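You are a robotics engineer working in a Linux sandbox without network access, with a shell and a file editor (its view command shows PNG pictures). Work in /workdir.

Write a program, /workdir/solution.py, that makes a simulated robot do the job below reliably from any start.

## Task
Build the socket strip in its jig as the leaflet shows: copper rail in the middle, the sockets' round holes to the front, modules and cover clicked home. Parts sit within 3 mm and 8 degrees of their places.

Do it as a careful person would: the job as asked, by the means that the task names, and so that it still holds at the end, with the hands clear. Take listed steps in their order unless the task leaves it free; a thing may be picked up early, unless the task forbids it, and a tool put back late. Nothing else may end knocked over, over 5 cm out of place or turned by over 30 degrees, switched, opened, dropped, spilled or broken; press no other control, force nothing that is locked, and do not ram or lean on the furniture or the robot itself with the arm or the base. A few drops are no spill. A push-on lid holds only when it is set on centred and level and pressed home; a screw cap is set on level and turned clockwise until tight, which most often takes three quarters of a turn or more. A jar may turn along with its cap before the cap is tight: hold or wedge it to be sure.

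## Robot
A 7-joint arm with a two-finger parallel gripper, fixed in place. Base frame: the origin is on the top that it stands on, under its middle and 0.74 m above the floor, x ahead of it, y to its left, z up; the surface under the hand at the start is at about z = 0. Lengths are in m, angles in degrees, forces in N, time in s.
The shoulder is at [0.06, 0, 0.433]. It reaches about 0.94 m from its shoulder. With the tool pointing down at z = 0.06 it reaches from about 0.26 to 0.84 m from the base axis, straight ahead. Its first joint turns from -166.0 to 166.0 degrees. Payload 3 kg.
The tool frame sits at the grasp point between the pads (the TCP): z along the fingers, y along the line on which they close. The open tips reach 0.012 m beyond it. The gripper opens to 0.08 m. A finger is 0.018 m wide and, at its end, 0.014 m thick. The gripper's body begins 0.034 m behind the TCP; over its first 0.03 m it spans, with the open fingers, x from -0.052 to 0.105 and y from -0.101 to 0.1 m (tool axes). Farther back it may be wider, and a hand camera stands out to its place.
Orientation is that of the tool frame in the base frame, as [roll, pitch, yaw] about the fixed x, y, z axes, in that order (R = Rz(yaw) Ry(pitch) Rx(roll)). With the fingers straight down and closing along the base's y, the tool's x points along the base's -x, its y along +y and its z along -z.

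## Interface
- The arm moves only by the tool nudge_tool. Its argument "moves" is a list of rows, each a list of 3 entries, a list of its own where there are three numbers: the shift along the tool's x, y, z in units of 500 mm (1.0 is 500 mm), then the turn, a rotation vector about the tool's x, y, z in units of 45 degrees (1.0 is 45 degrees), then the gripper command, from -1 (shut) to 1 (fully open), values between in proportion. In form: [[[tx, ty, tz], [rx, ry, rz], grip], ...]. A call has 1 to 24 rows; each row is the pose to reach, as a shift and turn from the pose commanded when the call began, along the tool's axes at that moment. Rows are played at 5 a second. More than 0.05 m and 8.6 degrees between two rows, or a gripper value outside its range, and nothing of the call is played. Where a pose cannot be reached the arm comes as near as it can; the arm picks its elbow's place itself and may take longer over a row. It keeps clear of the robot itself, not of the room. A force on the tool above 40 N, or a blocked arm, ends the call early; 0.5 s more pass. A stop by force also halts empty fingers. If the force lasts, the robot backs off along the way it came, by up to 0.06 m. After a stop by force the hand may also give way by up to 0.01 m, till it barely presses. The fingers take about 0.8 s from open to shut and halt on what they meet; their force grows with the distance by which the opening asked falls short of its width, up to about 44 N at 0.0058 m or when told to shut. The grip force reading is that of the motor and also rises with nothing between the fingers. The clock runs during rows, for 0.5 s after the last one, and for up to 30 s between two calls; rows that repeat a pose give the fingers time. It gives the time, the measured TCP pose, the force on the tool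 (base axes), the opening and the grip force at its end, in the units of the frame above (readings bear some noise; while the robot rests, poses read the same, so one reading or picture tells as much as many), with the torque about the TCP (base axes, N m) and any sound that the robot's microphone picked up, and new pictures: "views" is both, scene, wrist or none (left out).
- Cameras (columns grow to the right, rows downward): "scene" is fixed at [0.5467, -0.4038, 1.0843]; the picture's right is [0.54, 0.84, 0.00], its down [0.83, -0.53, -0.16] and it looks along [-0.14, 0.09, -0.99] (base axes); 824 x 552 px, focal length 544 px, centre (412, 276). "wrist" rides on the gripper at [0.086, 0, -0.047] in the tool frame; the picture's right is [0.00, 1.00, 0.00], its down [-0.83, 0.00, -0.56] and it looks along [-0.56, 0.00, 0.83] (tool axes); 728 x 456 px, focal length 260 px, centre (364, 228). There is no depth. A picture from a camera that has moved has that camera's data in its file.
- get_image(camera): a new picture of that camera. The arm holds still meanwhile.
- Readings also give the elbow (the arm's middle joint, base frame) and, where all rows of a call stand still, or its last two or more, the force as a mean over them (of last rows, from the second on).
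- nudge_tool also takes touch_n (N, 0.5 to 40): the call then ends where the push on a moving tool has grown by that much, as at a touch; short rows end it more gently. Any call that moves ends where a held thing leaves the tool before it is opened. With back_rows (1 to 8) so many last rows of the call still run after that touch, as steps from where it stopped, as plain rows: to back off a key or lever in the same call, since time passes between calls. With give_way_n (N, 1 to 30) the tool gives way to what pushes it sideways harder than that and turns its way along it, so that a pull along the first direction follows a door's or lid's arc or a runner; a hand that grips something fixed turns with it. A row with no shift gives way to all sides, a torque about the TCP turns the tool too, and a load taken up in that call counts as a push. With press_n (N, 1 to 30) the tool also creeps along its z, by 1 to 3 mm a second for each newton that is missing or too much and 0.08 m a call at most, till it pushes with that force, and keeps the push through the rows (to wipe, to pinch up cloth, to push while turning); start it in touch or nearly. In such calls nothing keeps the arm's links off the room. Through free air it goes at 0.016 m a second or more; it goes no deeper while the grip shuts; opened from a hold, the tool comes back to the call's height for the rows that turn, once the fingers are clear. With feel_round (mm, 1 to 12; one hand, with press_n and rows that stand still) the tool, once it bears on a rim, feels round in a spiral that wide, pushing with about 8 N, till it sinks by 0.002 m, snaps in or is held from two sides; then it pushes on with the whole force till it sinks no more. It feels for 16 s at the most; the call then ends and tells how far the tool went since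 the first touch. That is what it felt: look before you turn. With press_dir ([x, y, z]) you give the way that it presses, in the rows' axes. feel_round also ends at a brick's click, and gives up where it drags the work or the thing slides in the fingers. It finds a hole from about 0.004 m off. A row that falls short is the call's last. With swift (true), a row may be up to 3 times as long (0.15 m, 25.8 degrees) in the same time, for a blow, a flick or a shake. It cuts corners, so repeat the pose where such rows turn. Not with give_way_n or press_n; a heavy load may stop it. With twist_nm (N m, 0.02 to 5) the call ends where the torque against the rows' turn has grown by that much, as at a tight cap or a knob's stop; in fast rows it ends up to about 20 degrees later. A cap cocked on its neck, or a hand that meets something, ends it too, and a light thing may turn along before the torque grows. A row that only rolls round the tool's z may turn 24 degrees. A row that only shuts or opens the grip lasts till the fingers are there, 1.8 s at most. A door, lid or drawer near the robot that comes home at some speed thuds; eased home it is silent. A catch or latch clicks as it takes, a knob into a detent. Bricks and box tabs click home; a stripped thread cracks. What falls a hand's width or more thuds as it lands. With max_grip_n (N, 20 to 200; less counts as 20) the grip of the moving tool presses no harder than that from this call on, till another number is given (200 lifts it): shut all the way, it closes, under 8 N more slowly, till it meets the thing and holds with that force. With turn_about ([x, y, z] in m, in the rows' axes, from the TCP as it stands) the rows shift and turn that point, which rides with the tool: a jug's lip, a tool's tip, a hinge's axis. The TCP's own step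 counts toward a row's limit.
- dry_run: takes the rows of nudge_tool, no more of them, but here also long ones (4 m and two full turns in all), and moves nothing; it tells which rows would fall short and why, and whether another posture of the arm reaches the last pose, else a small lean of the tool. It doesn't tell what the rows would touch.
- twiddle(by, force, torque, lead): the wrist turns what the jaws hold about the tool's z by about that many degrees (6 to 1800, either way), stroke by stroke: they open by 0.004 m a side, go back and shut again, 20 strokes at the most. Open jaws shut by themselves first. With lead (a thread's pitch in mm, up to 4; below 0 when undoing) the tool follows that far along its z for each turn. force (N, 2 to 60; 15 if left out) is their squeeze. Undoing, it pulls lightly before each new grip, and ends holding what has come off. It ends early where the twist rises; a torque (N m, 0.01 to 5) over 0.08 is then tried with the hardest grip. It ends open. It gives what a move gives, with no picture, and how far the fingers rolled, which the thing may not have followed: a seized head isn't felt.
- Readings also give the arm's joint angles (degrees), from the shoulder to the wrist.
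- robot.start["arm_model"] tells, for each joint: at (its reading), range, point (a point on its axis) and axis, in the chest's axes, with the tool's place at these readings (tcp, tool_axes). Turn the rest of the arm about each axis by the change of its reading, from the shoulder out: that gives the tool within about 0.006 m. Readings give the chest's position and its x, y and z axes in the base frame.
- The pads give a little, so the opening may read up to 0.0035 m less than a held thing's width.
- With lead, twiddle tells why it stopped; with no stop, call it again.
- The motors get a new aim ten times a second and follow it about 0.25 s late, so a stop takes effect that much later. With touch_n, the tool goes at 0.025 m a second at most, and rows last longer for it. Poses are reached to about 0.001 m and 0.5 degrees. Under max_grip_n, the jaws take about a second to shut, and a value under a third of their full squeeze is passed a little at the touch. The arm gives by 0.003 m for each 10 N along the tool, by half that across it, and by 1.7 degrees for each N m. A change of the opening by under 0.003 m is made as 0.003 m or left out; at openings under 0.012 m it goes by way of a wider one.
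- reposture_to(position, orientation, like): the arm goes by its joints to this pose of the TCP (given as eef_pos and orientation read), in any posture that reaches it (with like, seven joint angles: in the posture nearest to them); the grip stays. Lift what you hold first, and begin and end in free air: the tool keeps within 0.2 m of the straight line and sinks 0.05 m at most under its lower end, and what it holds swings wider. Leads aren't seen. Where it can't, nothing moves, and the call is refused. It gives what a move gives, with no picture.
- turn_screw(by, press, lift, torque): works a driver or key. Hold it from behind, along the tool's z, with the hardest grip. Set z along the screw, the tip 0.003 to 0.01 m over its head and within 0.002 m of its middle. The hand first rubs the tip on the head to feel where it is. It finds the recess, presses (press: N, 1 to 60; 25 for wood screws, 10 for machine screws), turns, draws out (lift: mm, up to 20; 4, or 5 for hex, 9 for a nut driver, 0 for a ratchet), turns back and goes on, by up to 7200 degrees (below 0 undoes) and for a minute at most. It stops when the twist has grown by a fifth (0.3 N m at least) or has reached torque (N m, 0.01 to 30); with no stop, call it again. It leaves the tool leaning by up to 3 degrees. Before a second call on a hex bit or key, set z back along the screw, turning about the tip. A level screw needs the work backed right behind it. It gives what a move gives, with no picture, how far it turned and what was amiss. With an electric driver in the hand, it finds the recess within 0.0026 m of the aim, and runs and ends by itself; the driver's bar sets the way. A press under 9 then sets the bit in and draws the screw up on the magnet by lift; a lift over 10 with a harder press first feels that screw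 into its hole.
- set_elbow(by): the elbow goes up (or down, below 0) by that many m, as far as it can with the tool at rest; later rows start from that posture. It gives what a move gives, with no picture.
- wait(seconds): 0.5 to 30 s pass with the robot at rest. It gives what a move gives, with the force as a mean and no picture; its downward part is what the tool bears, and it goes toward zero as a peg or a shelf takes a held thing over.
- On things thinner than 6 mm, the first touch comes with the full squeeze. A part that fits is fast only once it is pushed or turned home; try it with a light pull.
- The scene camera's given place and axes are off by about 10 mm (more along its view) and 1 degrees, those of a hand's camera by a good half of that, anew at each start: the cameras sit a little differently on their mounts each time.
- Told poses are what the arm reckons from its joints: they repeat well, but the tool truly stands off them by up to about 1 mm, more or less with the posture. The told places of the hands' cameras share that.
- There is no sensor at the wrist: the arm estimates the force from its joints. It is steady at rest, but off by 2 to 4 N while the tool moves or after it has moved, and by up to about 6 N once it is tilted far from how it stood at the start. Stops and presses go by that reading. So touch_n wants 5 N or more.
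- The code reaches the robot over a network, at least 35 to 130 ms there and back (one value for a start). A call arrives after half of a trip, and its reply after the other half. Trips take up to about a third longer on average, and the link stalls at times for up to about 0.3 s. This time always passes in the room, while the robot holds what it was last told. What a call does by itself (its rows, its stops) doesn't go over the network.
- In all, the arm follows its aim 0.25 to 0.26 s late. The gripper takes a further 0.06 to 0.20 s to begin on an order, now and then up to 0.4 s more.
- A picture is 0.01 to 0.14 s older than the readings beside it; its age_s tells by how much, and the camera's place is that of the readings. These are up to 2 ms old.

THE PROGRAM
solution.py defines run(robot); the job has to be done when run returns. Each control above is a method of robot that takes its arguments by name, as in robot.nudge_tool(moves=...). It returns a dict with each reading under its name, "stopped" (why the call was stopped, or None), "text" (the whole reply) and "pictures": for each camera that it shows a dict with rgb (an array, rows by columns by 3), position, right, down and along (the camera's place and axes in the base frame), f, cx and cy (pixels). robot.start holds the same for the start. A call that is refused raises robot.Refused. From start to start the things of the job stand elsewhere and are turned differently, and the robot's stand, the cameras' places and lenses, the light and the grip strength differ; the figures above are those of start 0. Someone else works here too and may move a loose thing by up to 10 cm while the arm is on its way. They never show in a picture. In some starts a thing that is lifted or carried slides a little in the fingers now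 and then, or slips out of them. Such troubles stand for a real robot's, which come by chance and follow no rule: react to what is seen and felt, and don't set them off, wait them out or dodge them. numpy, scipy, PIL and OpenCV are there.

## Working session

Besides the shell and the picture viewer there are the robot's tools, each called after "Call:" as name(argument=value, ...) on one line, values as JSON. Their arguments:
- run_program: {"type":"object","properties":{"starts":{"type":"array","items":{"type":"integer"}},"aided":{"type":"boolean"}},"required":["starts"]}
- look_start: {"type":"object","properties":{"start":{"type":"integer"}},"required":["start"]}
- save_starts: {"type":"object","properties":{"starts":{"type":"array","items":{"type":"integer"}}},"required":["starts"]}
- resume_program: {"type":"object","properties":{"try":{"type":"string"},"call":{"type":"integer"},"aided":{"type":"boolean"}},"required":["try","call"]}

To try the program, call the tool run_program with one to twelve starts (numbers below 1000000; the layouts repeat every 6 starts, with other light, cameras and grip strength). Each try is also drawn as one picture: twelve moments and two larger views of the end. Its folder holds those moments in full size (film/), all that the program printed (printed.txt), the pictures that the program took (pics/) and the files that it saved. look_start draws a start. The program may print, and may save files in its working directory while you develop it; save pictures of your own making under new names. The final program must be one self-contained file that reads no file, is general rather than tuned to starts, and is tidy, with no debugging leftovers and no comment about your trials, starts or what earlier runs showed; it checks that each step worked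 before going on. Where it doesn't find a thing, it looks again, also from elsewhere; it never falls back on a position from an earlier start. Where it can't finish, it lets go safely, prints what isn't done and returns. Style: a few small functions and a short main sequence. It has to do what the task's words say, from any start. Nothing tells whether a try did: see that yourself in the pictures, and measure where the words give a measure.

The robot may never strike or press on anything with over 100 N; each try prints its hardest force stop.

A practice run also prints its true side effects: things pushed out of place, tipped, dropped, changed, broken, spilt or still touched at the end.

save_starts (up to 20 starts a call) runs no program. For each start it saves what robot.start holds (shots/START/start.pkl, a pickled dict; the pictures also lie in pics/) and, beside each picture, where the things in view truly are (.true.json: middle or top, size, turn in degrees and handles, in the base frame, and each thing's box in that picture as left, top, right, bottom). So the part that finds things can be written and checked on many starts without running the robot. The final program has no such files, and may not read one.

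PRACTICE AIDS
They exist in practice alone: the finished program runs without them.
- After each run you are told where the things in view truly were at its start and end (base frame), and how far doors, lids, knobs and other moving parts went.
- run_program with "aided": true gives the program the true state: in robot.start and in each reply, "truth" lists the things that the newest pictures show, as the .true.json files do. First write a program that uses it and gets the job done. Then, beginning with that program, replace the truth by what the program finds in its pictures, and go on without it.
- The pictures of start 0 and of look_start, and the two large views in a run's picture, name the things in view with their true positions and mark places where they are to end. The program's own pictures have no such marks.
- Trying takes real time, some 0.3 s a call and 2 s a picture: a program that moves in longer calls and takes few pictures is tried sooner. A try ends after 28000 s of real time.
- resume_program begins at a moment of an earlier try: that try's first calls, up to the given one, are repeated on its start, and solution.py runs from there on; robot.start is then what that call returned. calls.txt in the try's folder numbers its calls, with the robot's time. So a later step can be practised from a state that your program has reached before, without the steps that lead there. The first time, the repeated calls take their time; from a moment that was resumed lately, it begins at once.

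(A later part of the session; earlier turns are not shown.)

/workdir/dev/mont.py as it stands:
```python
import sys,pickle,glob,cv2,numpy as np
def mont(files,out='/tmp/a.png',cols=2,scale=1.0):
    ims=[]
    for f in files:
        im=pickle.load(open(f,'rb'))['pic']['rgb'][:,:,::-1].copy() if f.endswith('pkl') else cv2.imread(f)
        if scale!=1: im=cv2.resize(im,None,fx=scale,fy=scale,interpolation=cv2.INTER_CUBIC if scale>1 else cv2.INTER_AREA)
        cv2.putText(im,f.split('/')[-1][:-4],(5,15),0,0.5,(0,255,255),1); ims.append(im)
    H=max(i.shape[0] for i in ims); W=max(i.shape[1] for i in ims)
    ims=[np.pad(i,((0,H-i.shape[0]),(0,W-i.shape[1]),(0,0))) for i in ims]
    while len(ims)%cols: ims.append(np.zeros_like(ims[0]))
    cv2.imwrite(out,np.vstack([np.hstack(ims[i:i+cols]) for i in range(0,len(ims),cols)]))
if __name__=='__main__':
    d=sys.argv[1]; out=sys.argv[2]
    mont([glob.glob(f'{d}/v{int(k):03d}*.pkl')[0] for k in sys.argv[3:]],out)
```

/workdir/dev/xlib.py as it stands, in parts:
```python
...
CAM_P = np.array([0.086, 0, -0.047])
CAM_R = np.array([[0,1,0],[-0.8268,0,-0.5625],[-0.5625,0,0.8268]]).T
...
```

View /tmp/a.png

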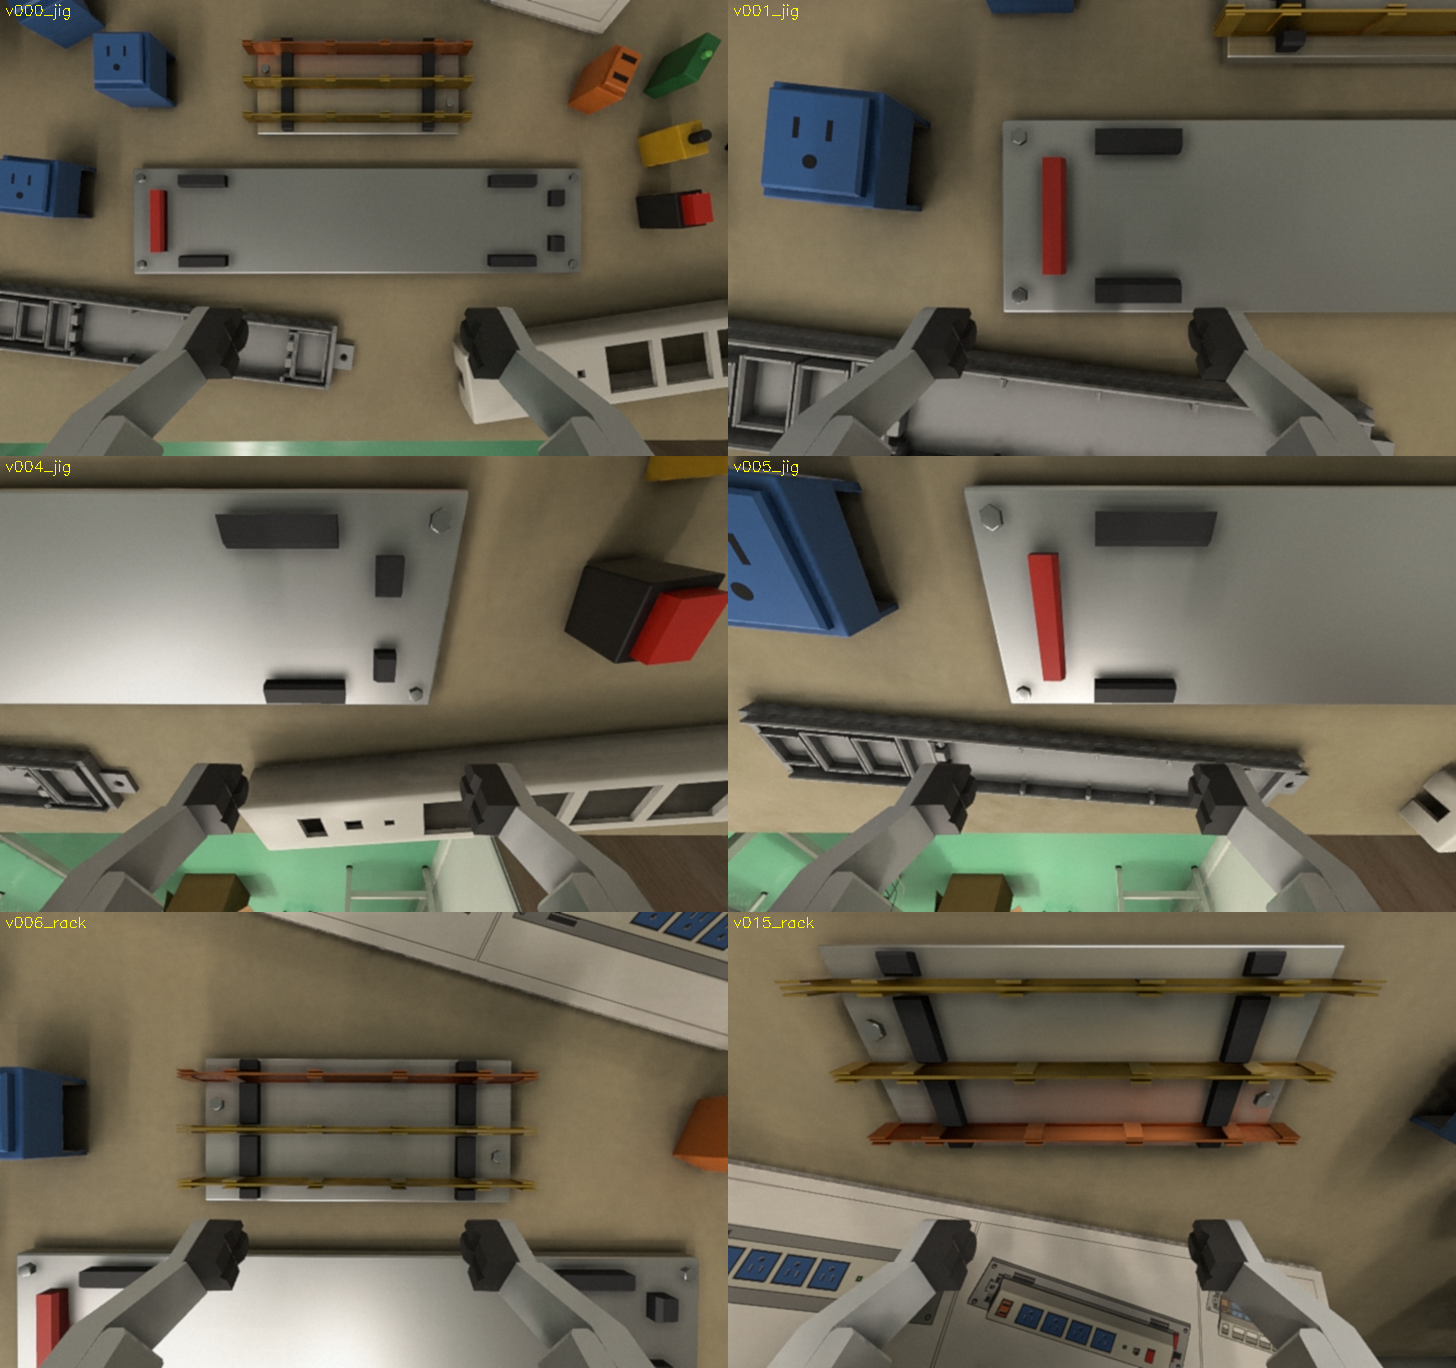

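View /tmp/b.png

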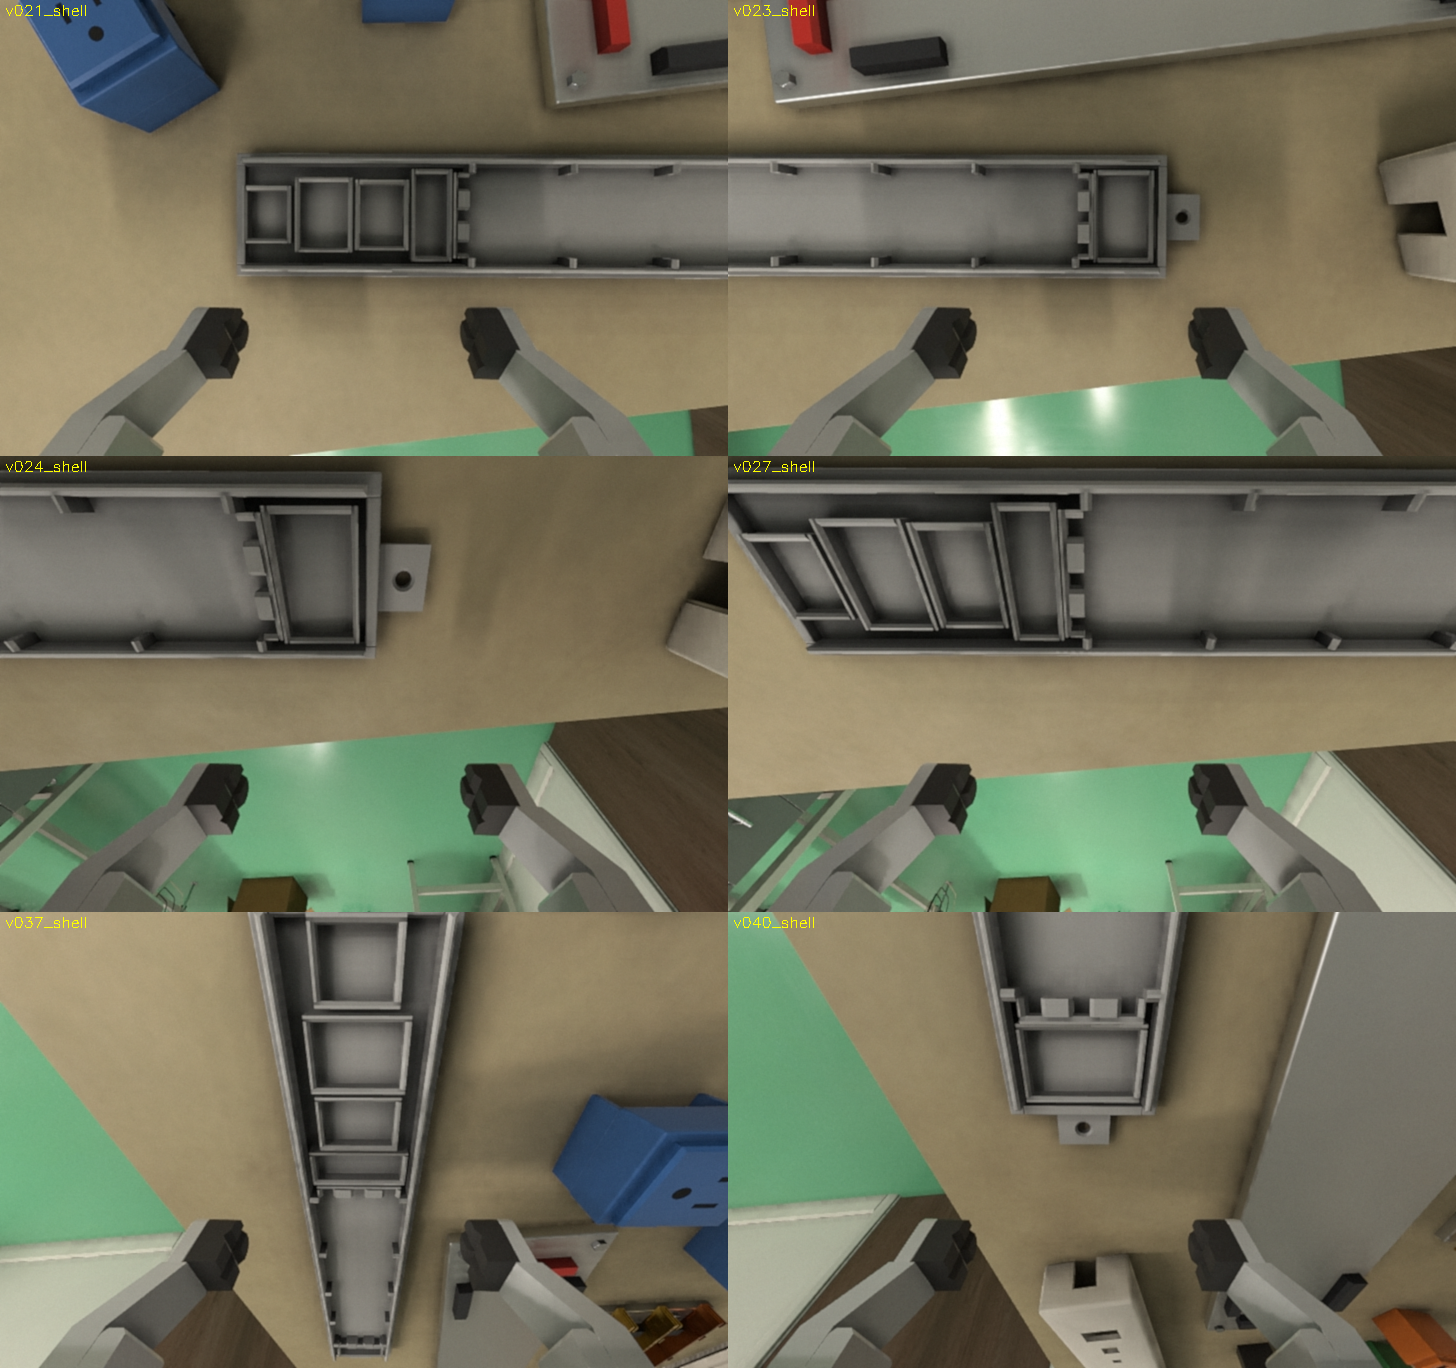

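```bash
cd /workdir; cat > dev/calib0.py <<'EOF'
import pickle,glob,cv2,numpy as np,itertools
from scipy.spatial.transform import Rotation as Rot
from scipy.optimize import least_squares
fs=sorted(glob.glob('runs/003_start4/leaf*.pkl'))+sorted(glob.glob('runs/004_start4/v0[0-5]*.pkl'))
D=[pickle.load(open(f,'rb')) for f in fs]
for d in D[:20:3]:
    w=d['pic'];R=Rot.from_euler('xyz',d['ori'],degrees=True).as_matrix()
    print((R.T@(w['position']-d['pos'])).round(4), w['age_s'])
sift=cv2.SIFT_create(contrastThreshold=0.02)
mask=np.full((456,728),255,np.uint8); mask[300:,:]=0; mask[300:,260:450]=255
F=[]
for d in D:
    k,de=sift.detectAndCompute(cv2.cvtColor(d['pic']['rgb'],cv2.COLOR_RGB2GRAY),mask)
    F.append((np.array([p.pt for p in k]),de))
C=np.array([d['pic']['position'] for d in D]); RR=np.array([np.array([d['pic'][k] for k in('right','down','along')]).T for d in D])
RR=np.array([Rot.from_matrix(r).as_matrix() for r in RR])
bf=cv2.BFMatcher(); M=[]
for i,j in itertools.combinations(range(len(D)),2):
    if np.linalg.norm(C[i]-C[j])>0.25 or np.linalg.norm(C[i]-C[j])<0.02: continue
    for a,b in bf.knnMatch(F[i][1],F[j][1],k=2):
        if a.distance<0.6*b.distance: M.append((i,j,*F[i][0][a.queryIdx],*F[j][0][a.trainIdx]))
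M=np.array(M); print(len(M))
def res(x,M,full=False):
    dR=Rot.from_rotvec(x[3:6]).as_matrix()
    out=[]
    for idx,uv in ((M[:,0].astype(int),M[:,2:4]),(M[:,1].astype(int),M[:,4:6])):
        n=(uv-[363.5+x[8],227.5+x[9]])/(259.5+x[6]); n=n*(1+x[7]*(n**2).sum(1,keepdims=True))
        r=np.c_[n,np.ones(len(n))]; r/=np.linalg.norm(r,axis=1,keepdims=True)
        out.append((C[idx]+RR[idx]@x[:3], np.einsum('nij,nj->ni',RR[idx]@dR,r)))
    (c1,r1),(c2,r2)=out
    n=np.cross(r1,r2); s=np.linalg.norm(n,axis=1); n/=s[:,None]; b=c2-c1
    t1=(np.cross(b,r2)*n).sum(1)/s; t2=(np.cross(b,r1)*n).sum(1)/s
    e=(b*n).sum(1)/np.hypot(t1,t2)*260
    return (e,t1,t2,c1+r1*t1[:,None]) if full else e
e,t1,t2,P=res(np.zeros(10),M,True)
ok=(abs(e)<10)&(t1>0.05)&(t2>0.05)&(t1<0.5)&(t2<0.5)&(P[:,2]>-0.03); M=M[ok]; print(len(M))
for free in (6,8,10):
    f=lambda y:res(np.r_[y,np.zeros(10-free)],M)
    s=least_squares(f,np.zeros(free),loss='cauchy',f_scale=0.5,x_scale=[.001]*3+[.01]*3+[1,.01,1,1][:free-6])
    print(free,(s.x[:3]*1000).round(2),np.degrees(s.x[3:6]).round(3),s.x[6:].round(4),np.median(abs(s.fun)),s.cost)
EOF
python3 dev/calib0.py
```

```text
[ 0.085  -0.0002 -0.0469] 0.046
[ 0.0849 -0.0002 -0.047 ] 0.039
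[ 0.0849  0.     -0.0474] 0.046
[ 0.0848 -0.0004 -0.0471] 0.032
[ 0.0849 -0.0004 -0.0474] 0.044
[ 0.0865  0.0003 -0.047 ] 0.035
[ 0.0866  0.0006 -0.0474] 0.029
20083
11211
6 [3.27 3.91 2.43] [-0.227  0.038 -0.062] [] 0.16656442460741677 683.2454117632296
8 [3.27 3.9  2.4 ] [-0.227  0.038 -0.062] [0.083  0.0001] 0.16659612642763685 683.1761161008186
10 [3.31 4.01 2.42] [-0.27   0.052 -0.062] [-4.700e-03  2.000e-04  1.400e-01  3.825e-01] 0.16652288637569657 681.3273588402603
```

```bash
cd /workdir; cat >> dev/calib0.py <<'EOF'
import sys; sys.path.insert(0,'dev')
from xlib import CAM_P,CAM_R
for f,d in list(zip(fs,D))[::3]:
    w=d['pic'];R=Rot.from_euler('xyz',d['ori'],degrees=True).as_matrix()
    Rc=np.array([w[k] for k in('right','down','along')]).T
    print(f[-16:],d['ori'],(1000*(R.T@(w['position']-d['pos'])-CAM_P)).round(1), (1000*(w['position']-d['pos']-R@CAM_P)).round(1),Rot.from_matrix(R.T@Rc@CAM_R.T).as_rotvec(degrees=True).round(2))
RT=np.array([Rot.from_euler('xyz',d['ori'],degrees=True).as_matrix() for d in D])
C=np.array([d['pos'] for d in D])+RT@CAM_P; RR=RT@CAM_R
s=least_squares(lambda y:res(np.r_[y,np.zeros(4)],M),np.zeros(6),loss='cauchy',f_scale=0.5,x_scale=[.001]*3+[.01]*3)
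print((s.x[:3]*1000).round(2),np.degrees(s.x[3:6]).round(3),np.median(abs(s.fun)),s.cost)
EOF
python3 dev/calib0.py | tail -27
```

```text
10 [3.31 4.01 2.42] [-0.27   0.052 -0.062] [-4.700e-03  2.000e-04  1.400e-01  3.825e-01] 0.16652288637569657 681.3273588402603
tart4/leaf_0.pkl [180.0, 10.0, -105.9] [-1.  -0.2  0.1] [0.4 0.9 0. ] [ 0.1   0.03 -0.01]
art4/leaf_11.pkl [180.0, 10.0, -105.9] [-1.1 -0.2  0. ] [0.5 1.  0.1] [ 0.07 -0.02  0.03]
tart4/leaf_4.pkl [180.0, 10.0, -105.9] [-1.1  0.  -0.4] [0.2 1.  0.5] [ 0.11 -0.01 -0.01]
tart4/leaf_7.pkl [180.0, 10.0, -105.9] [-1.2 -0.4 -0.1] [0.7 1.  0.3] [0.1  0.03 0.01]
rt4/leaf_all.pkl [180.0, 10.0, -105.9] [-1.1 -0.4 -0.4] [0.6 0.9 0.5] [ 0.07 -0.   -0.02]
rt4/v002_jig.pkl [-179.9, -33.9, 89.9] [ 0.5  0.3 -0. ] [0.3 0.4 0.3] [-0.08 -0.08 -0.02]
rt4/v005_jig.pkl [-179.9, 0.2, 90.0] [ 0.6  0.6 -0.4] [0.6 0.6 0.4] [-0.08  0.01  0.02]
rt4/v008_jig.pkl [179.9, -34.0, -89.7] [-1.  -0.5 -0.9] [0.5 1.3 0.2] [0.04 0.03 0.05]
rt4/v011_jig.pkl [179.9, 0.2, -89.9] [-1.  -0.2 -0.2] [0.2 1.  0.2] [0.15 0.12 0.01]
t4/v014_rack.pkl [179.9, -0.1, -90.1] [-0.9 -0.5 -0.4] [0.5 0.9 0.4] [ 0.11  0.01 -0.02]
t4/v017_rack.pkl [-179.8, 19.9, -89.7] [-1.1 -0.5  0. ] [0.5 1.1 0.4] [ 0.06  0.06 -0.02]
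rt4/v020_jig.pkl [180.0, -0.1, -179.9] [-0.6  0.9 -0.5] [0.6 0.9 0.4] [ 0.06 -0.13 -0.04]
4/v023_shell.pkl [-179.7, -33.9, 82.8] [ 0.5  0.3 -0.2] [0.3 0.3 0.4] [-0.08  0.02 -0.08]
4/v026_shell.pkl [179.9, -0.1, 82.8] [ 0.5  0.3 -0.6] [0.3 0.4 0.7] [-0.1   0.01 -0.03]
4/v029_shell.pkl [179.8, -33.8, -96.7] [-1.  -0.5 -0.7] [0.6 1.1 0. ] [0.09 0.07 0.06]
4/v032_shell.pkl [-179.9, -0.2, -96.9] [-1.  -0.4 -0.3] [0.5 0.9 0.3] [ 0.1   0.01 -0.01]
4/v035_shell.pkl [-179.9, -0.2, -96.9] [-1.  -0.5 -0.3] [0.6 0.9 0.3] [ 0.08  0.02 -0.03]
4/v038_shell.pkl [-179.9, -0.2, 173.0] [-0.2  0.9 -0.3] [0.3 0.9 0.3] [-0.01 -0.14 -0.  ]
4/v041_cover.pkl [179.9, 0.0, -172.0] [-0.9  0.7 -0.4] [0.8 0.9 0.4] [ 0.09 -0.07  0.02]
4/v044_cover.pkl [-179.9, -25.0, 97.9] [0.6 0.8 0.1] [0.7 0.7 0.2] [-0.13 -0.07 -0.03]
4/v047_cover.pkl [180.0, -0.1, 98.0] [ 0.2  0.6 -0.3] [0.6 0.3 0.3] [-0.11 -0.07 -0.05]
4/v050_cover.pkl [-179.8, -25.1, -82.2] [-1.2 -0.9 -0.6] [0.7 1.4 0.1] [0.08 0.05 0.01]
/v053_switch.pkl [180.0, -0.1, -82.0] [-0.8 -0.6 -0.7] [0.4 0.9 0.6] [0.05 0.02 0.05]
/v056_switch.pkl [-179.8, 0.3, 97.9] [ 0.6  0.6 -0.2] [0.5 0.7 0.2] [-0.1  -0.01 -0.04]
v059_breaker.pkl [-179.9, 14.7, -164.9] [-0.4  1.  -0.7] [-0.1  1.   0.8] [ 0.12 -0.14  0.03]
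[3.49 4.28 2.12] [-0.27  -0.013 -0.105] 0.17605878275159667 691.852552588867
```

```bash
cd /workdir; cat > dev/rect.py <<'EOF'
import pickle,glob,cv2,numpy as np
from scipy.spatial.transform import Rotation as Rot
CAL=np.r_[np.array([3.27,3.91,2.43])/1000,np.radians([-0.227,0.038,-0.062])]
def load(k,d='runs/004_start4',cal=None):
    cal=CAL if cal is None else cal
    D=pickle.load(open(glob.glob(f'{d}/v{k:03d}*.pkl')[0],'rb')); w=D['pic']
    R=Rot.from_matrix(np.array([w[k] for k in('right','down','along')]).T).as_matrix()
    return dict(rgb=w['rgb'],C=w['position']+R@cal[:3],R=R@Rot.from_rotvec(cal[3:]).as_matrix(),f=w['f'])
def proj(v,P):
    q=(P-v['C'])@v['R']; return q[...,:2]/q[...,2:]*v['f']+[363.5,227.5]
def frame(x,y,yaw,z=0): return np.array([x,y,z]),Rot.from_euler('z',yaw,degrees=True).as_matrix()
def rect(v,fr,ax,val,ur,vr,s=10,grid=5,gain=1.0):
    """plane ax=val (mm) in frame fr"""
    u=np.arange(ur[0],ur[1],1/s); w=np.arange(vr[1],vr[0],-1/s); U,W=np.meshgrid(u,w); K=np.full_like(U,val)
    P=np.stack({'z':(U,W,K),'y':(U,K,W),'x':(K,U,W)}[ax],-1)/1000
    uv=proj(v,P@fr[1].T+fr[0]).astype(np.float32)
    im=cv2.remap(v['rgb'],uv[...,0],uv[...,1],cv2.INTER_CUBIC)[:,:,::-1]
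    im=np.clip(im*gain,0,255).astype(np.uint8).copy()
    ov=im.copy()
    for g in range(int(np.ceil(ur[0]/grid))*grid,int(ur[1]),grid):
        x=int(round((g-ur[0])*s)); cv2.line(ov,(x,0),(x,im.shape[0]),(0,255,255),1)
        if g%(2*grid)==0: cv2.putText(im,str(g),(x+2,12),0,0.42,(0,255,255),1);cv2.putText(ov,str(g),(x+2,12),0,0.42,(0,255,255),1)
    for g in range(int(np.ceil(vr[0]/grid))*grid,int(vr[1]),grid):
        y=int(round((vr[1]-g)*s)); cv2.line(ov,(0,y),(im.shape[1],y),(0,255,255),1)
        if g%(2*grid)==0: cv2.putText(im,str(g),(2,y-2),0,0.42,(0,255,255),1);cv2.putText(ov,str(g),(2,y-2),0,0.42,(0,255,255),1)
    return cv2.addWeighted(im,0.8,ov,0.2,0)
def tri(obs,fr=None):
    A=np.zeros((3,3));b=np.zeros(3)
    for v,uv in obs:
        r=v['R']@np.r_[(np.array(uv)-[363.5,227.5])/v['f'],1]; r/=np.linalg.norm(r); M=np.eye(3)-np.outer(r,r); A+=M;b+=M@v['C']
    P=np.linalg.solve(A,b)
    return P*1000 if fr is None else (P-fr[0])@fr[1]*1000
def stack(rows,out='/tmp/a.png'):
    R=[]
    for r in rows:
        H=max(i.shape[0] for i in r); R.append(np.hstack([np.pad(i,((0,H-i.shape[0]+4),(0,4),(0,0))) for i in r]))
    W=max(i.shape[1] for i in R); cv2.imwrite(out,np.vstack([np.pad(i,((0,0),(0,W-i.shape[1]),(0,0))) for i in R]))
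EOF
python3 - <<'EOF'
import sys; sys.path.insert(0,'dev')
from rect import *
fr=frame(0.27,-0.303,-7)
stack([[rect(load(21),fr,'z',11,(-182,-45),(-33,33),11,gain=1.3)],[rect(load(27),fr,'z',11,(-182,-45),(-33,33),11,gain=1.3)]])
stack([[rect(load(24),fr,'z',11,(50,185),(-33,33),11,gain=1.3)],[rect(load(32),fr,'z',11,(50,185),(-33,33),11,gain=1.3)]],'/tmp/b.png')
EOF
```

```text
(no output)
```

View /tmp/a.png

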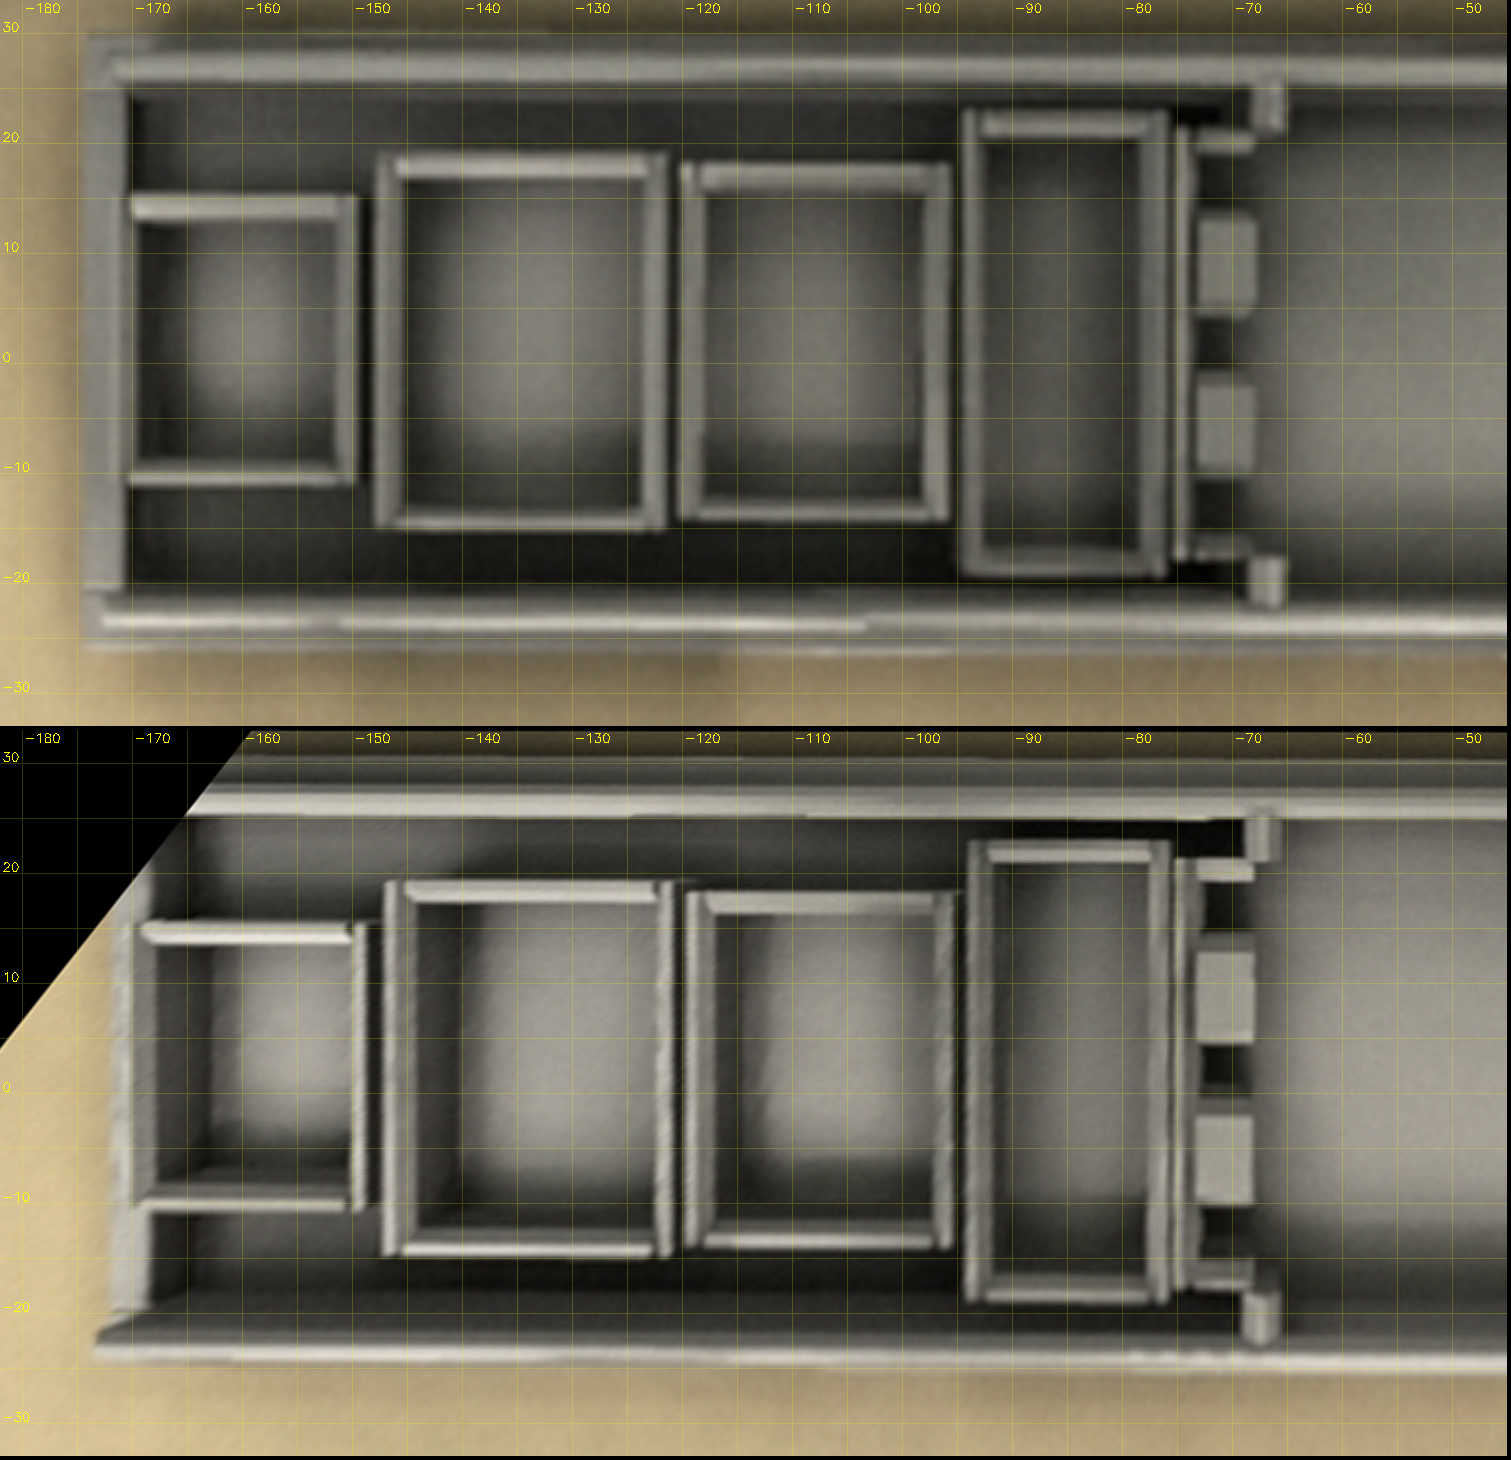

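View /tmp/b.png

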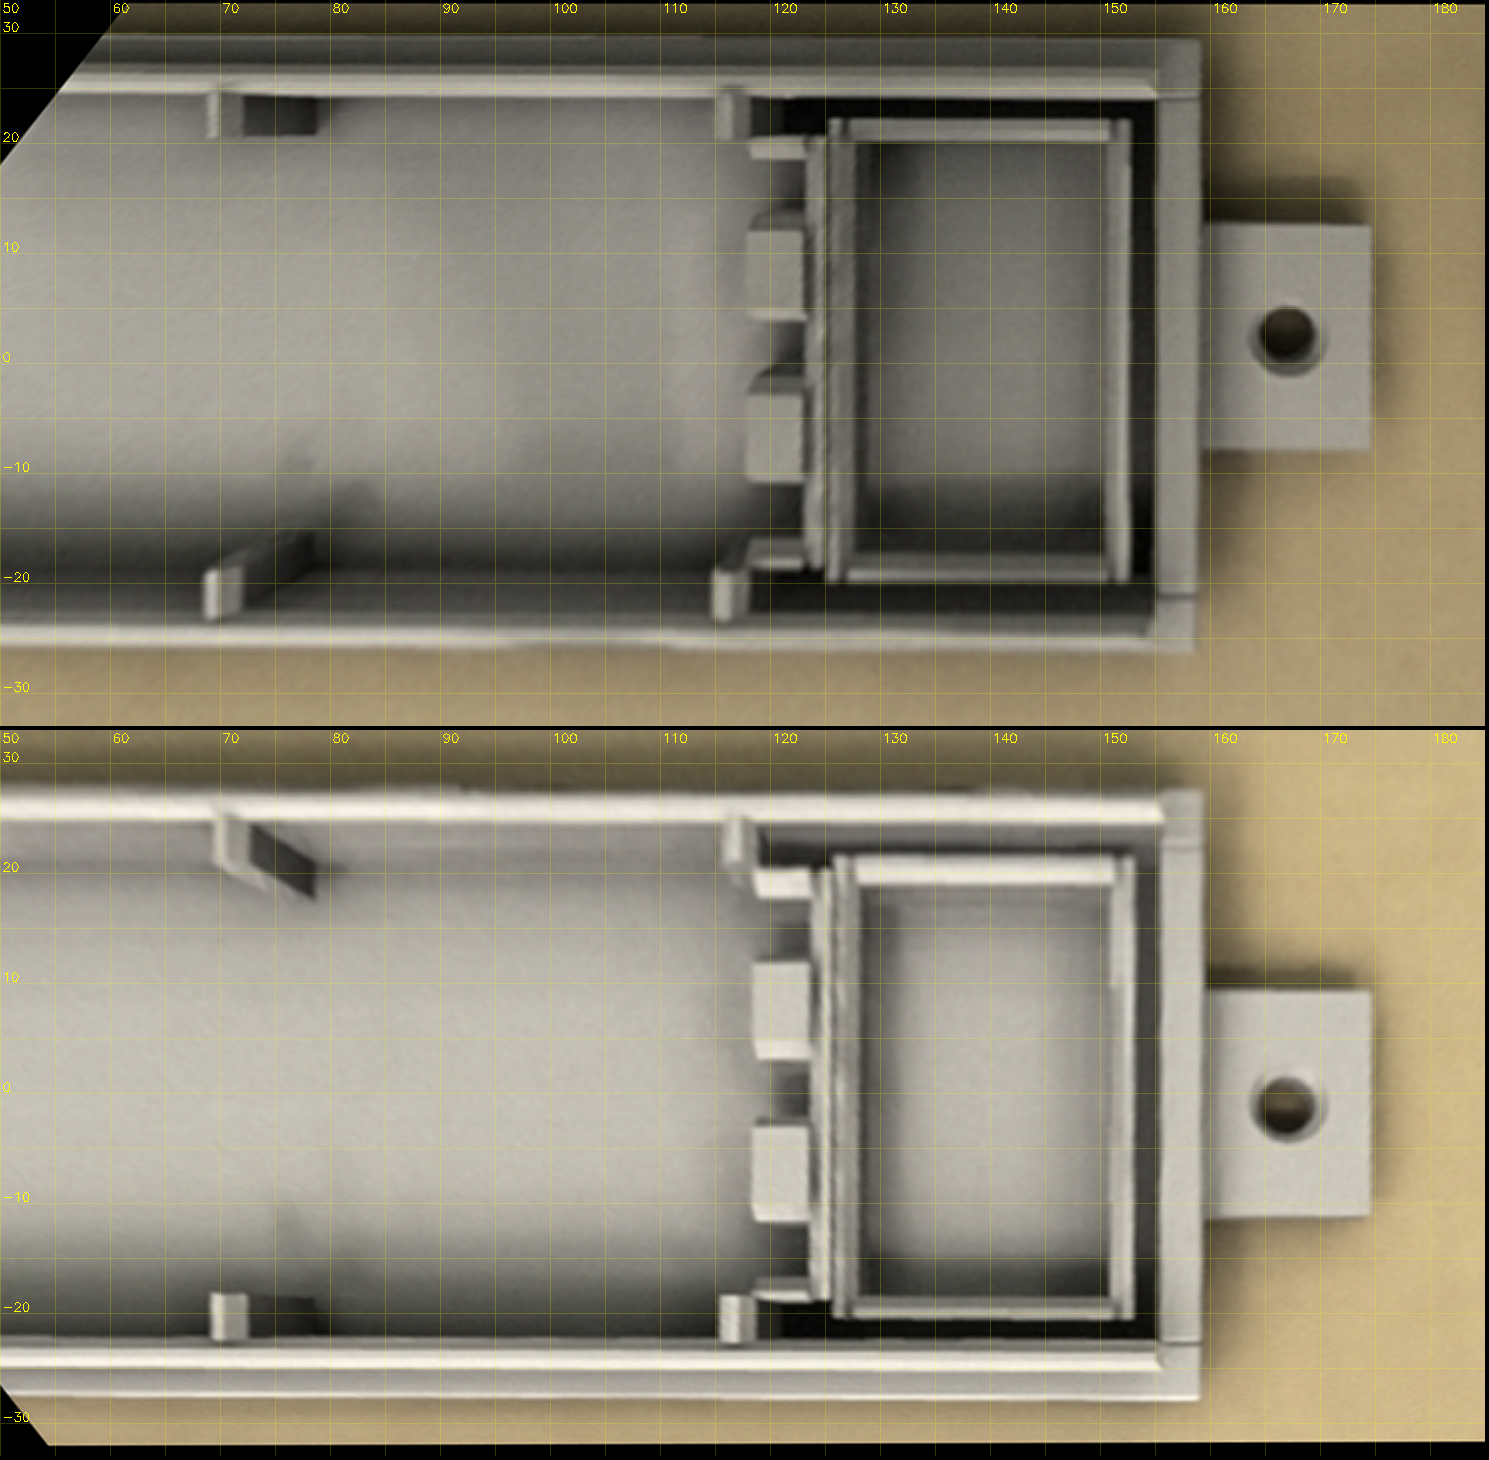

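```bash
cd /workdir; python3 dev/mont.py runs/004_start4 /tmp/a.png 41 42 46 50 17 18;python3 dev/mont.py runs/004_start4 /tmp/b.png 54 58 62 66 70 74
```

```text
(no output)
```

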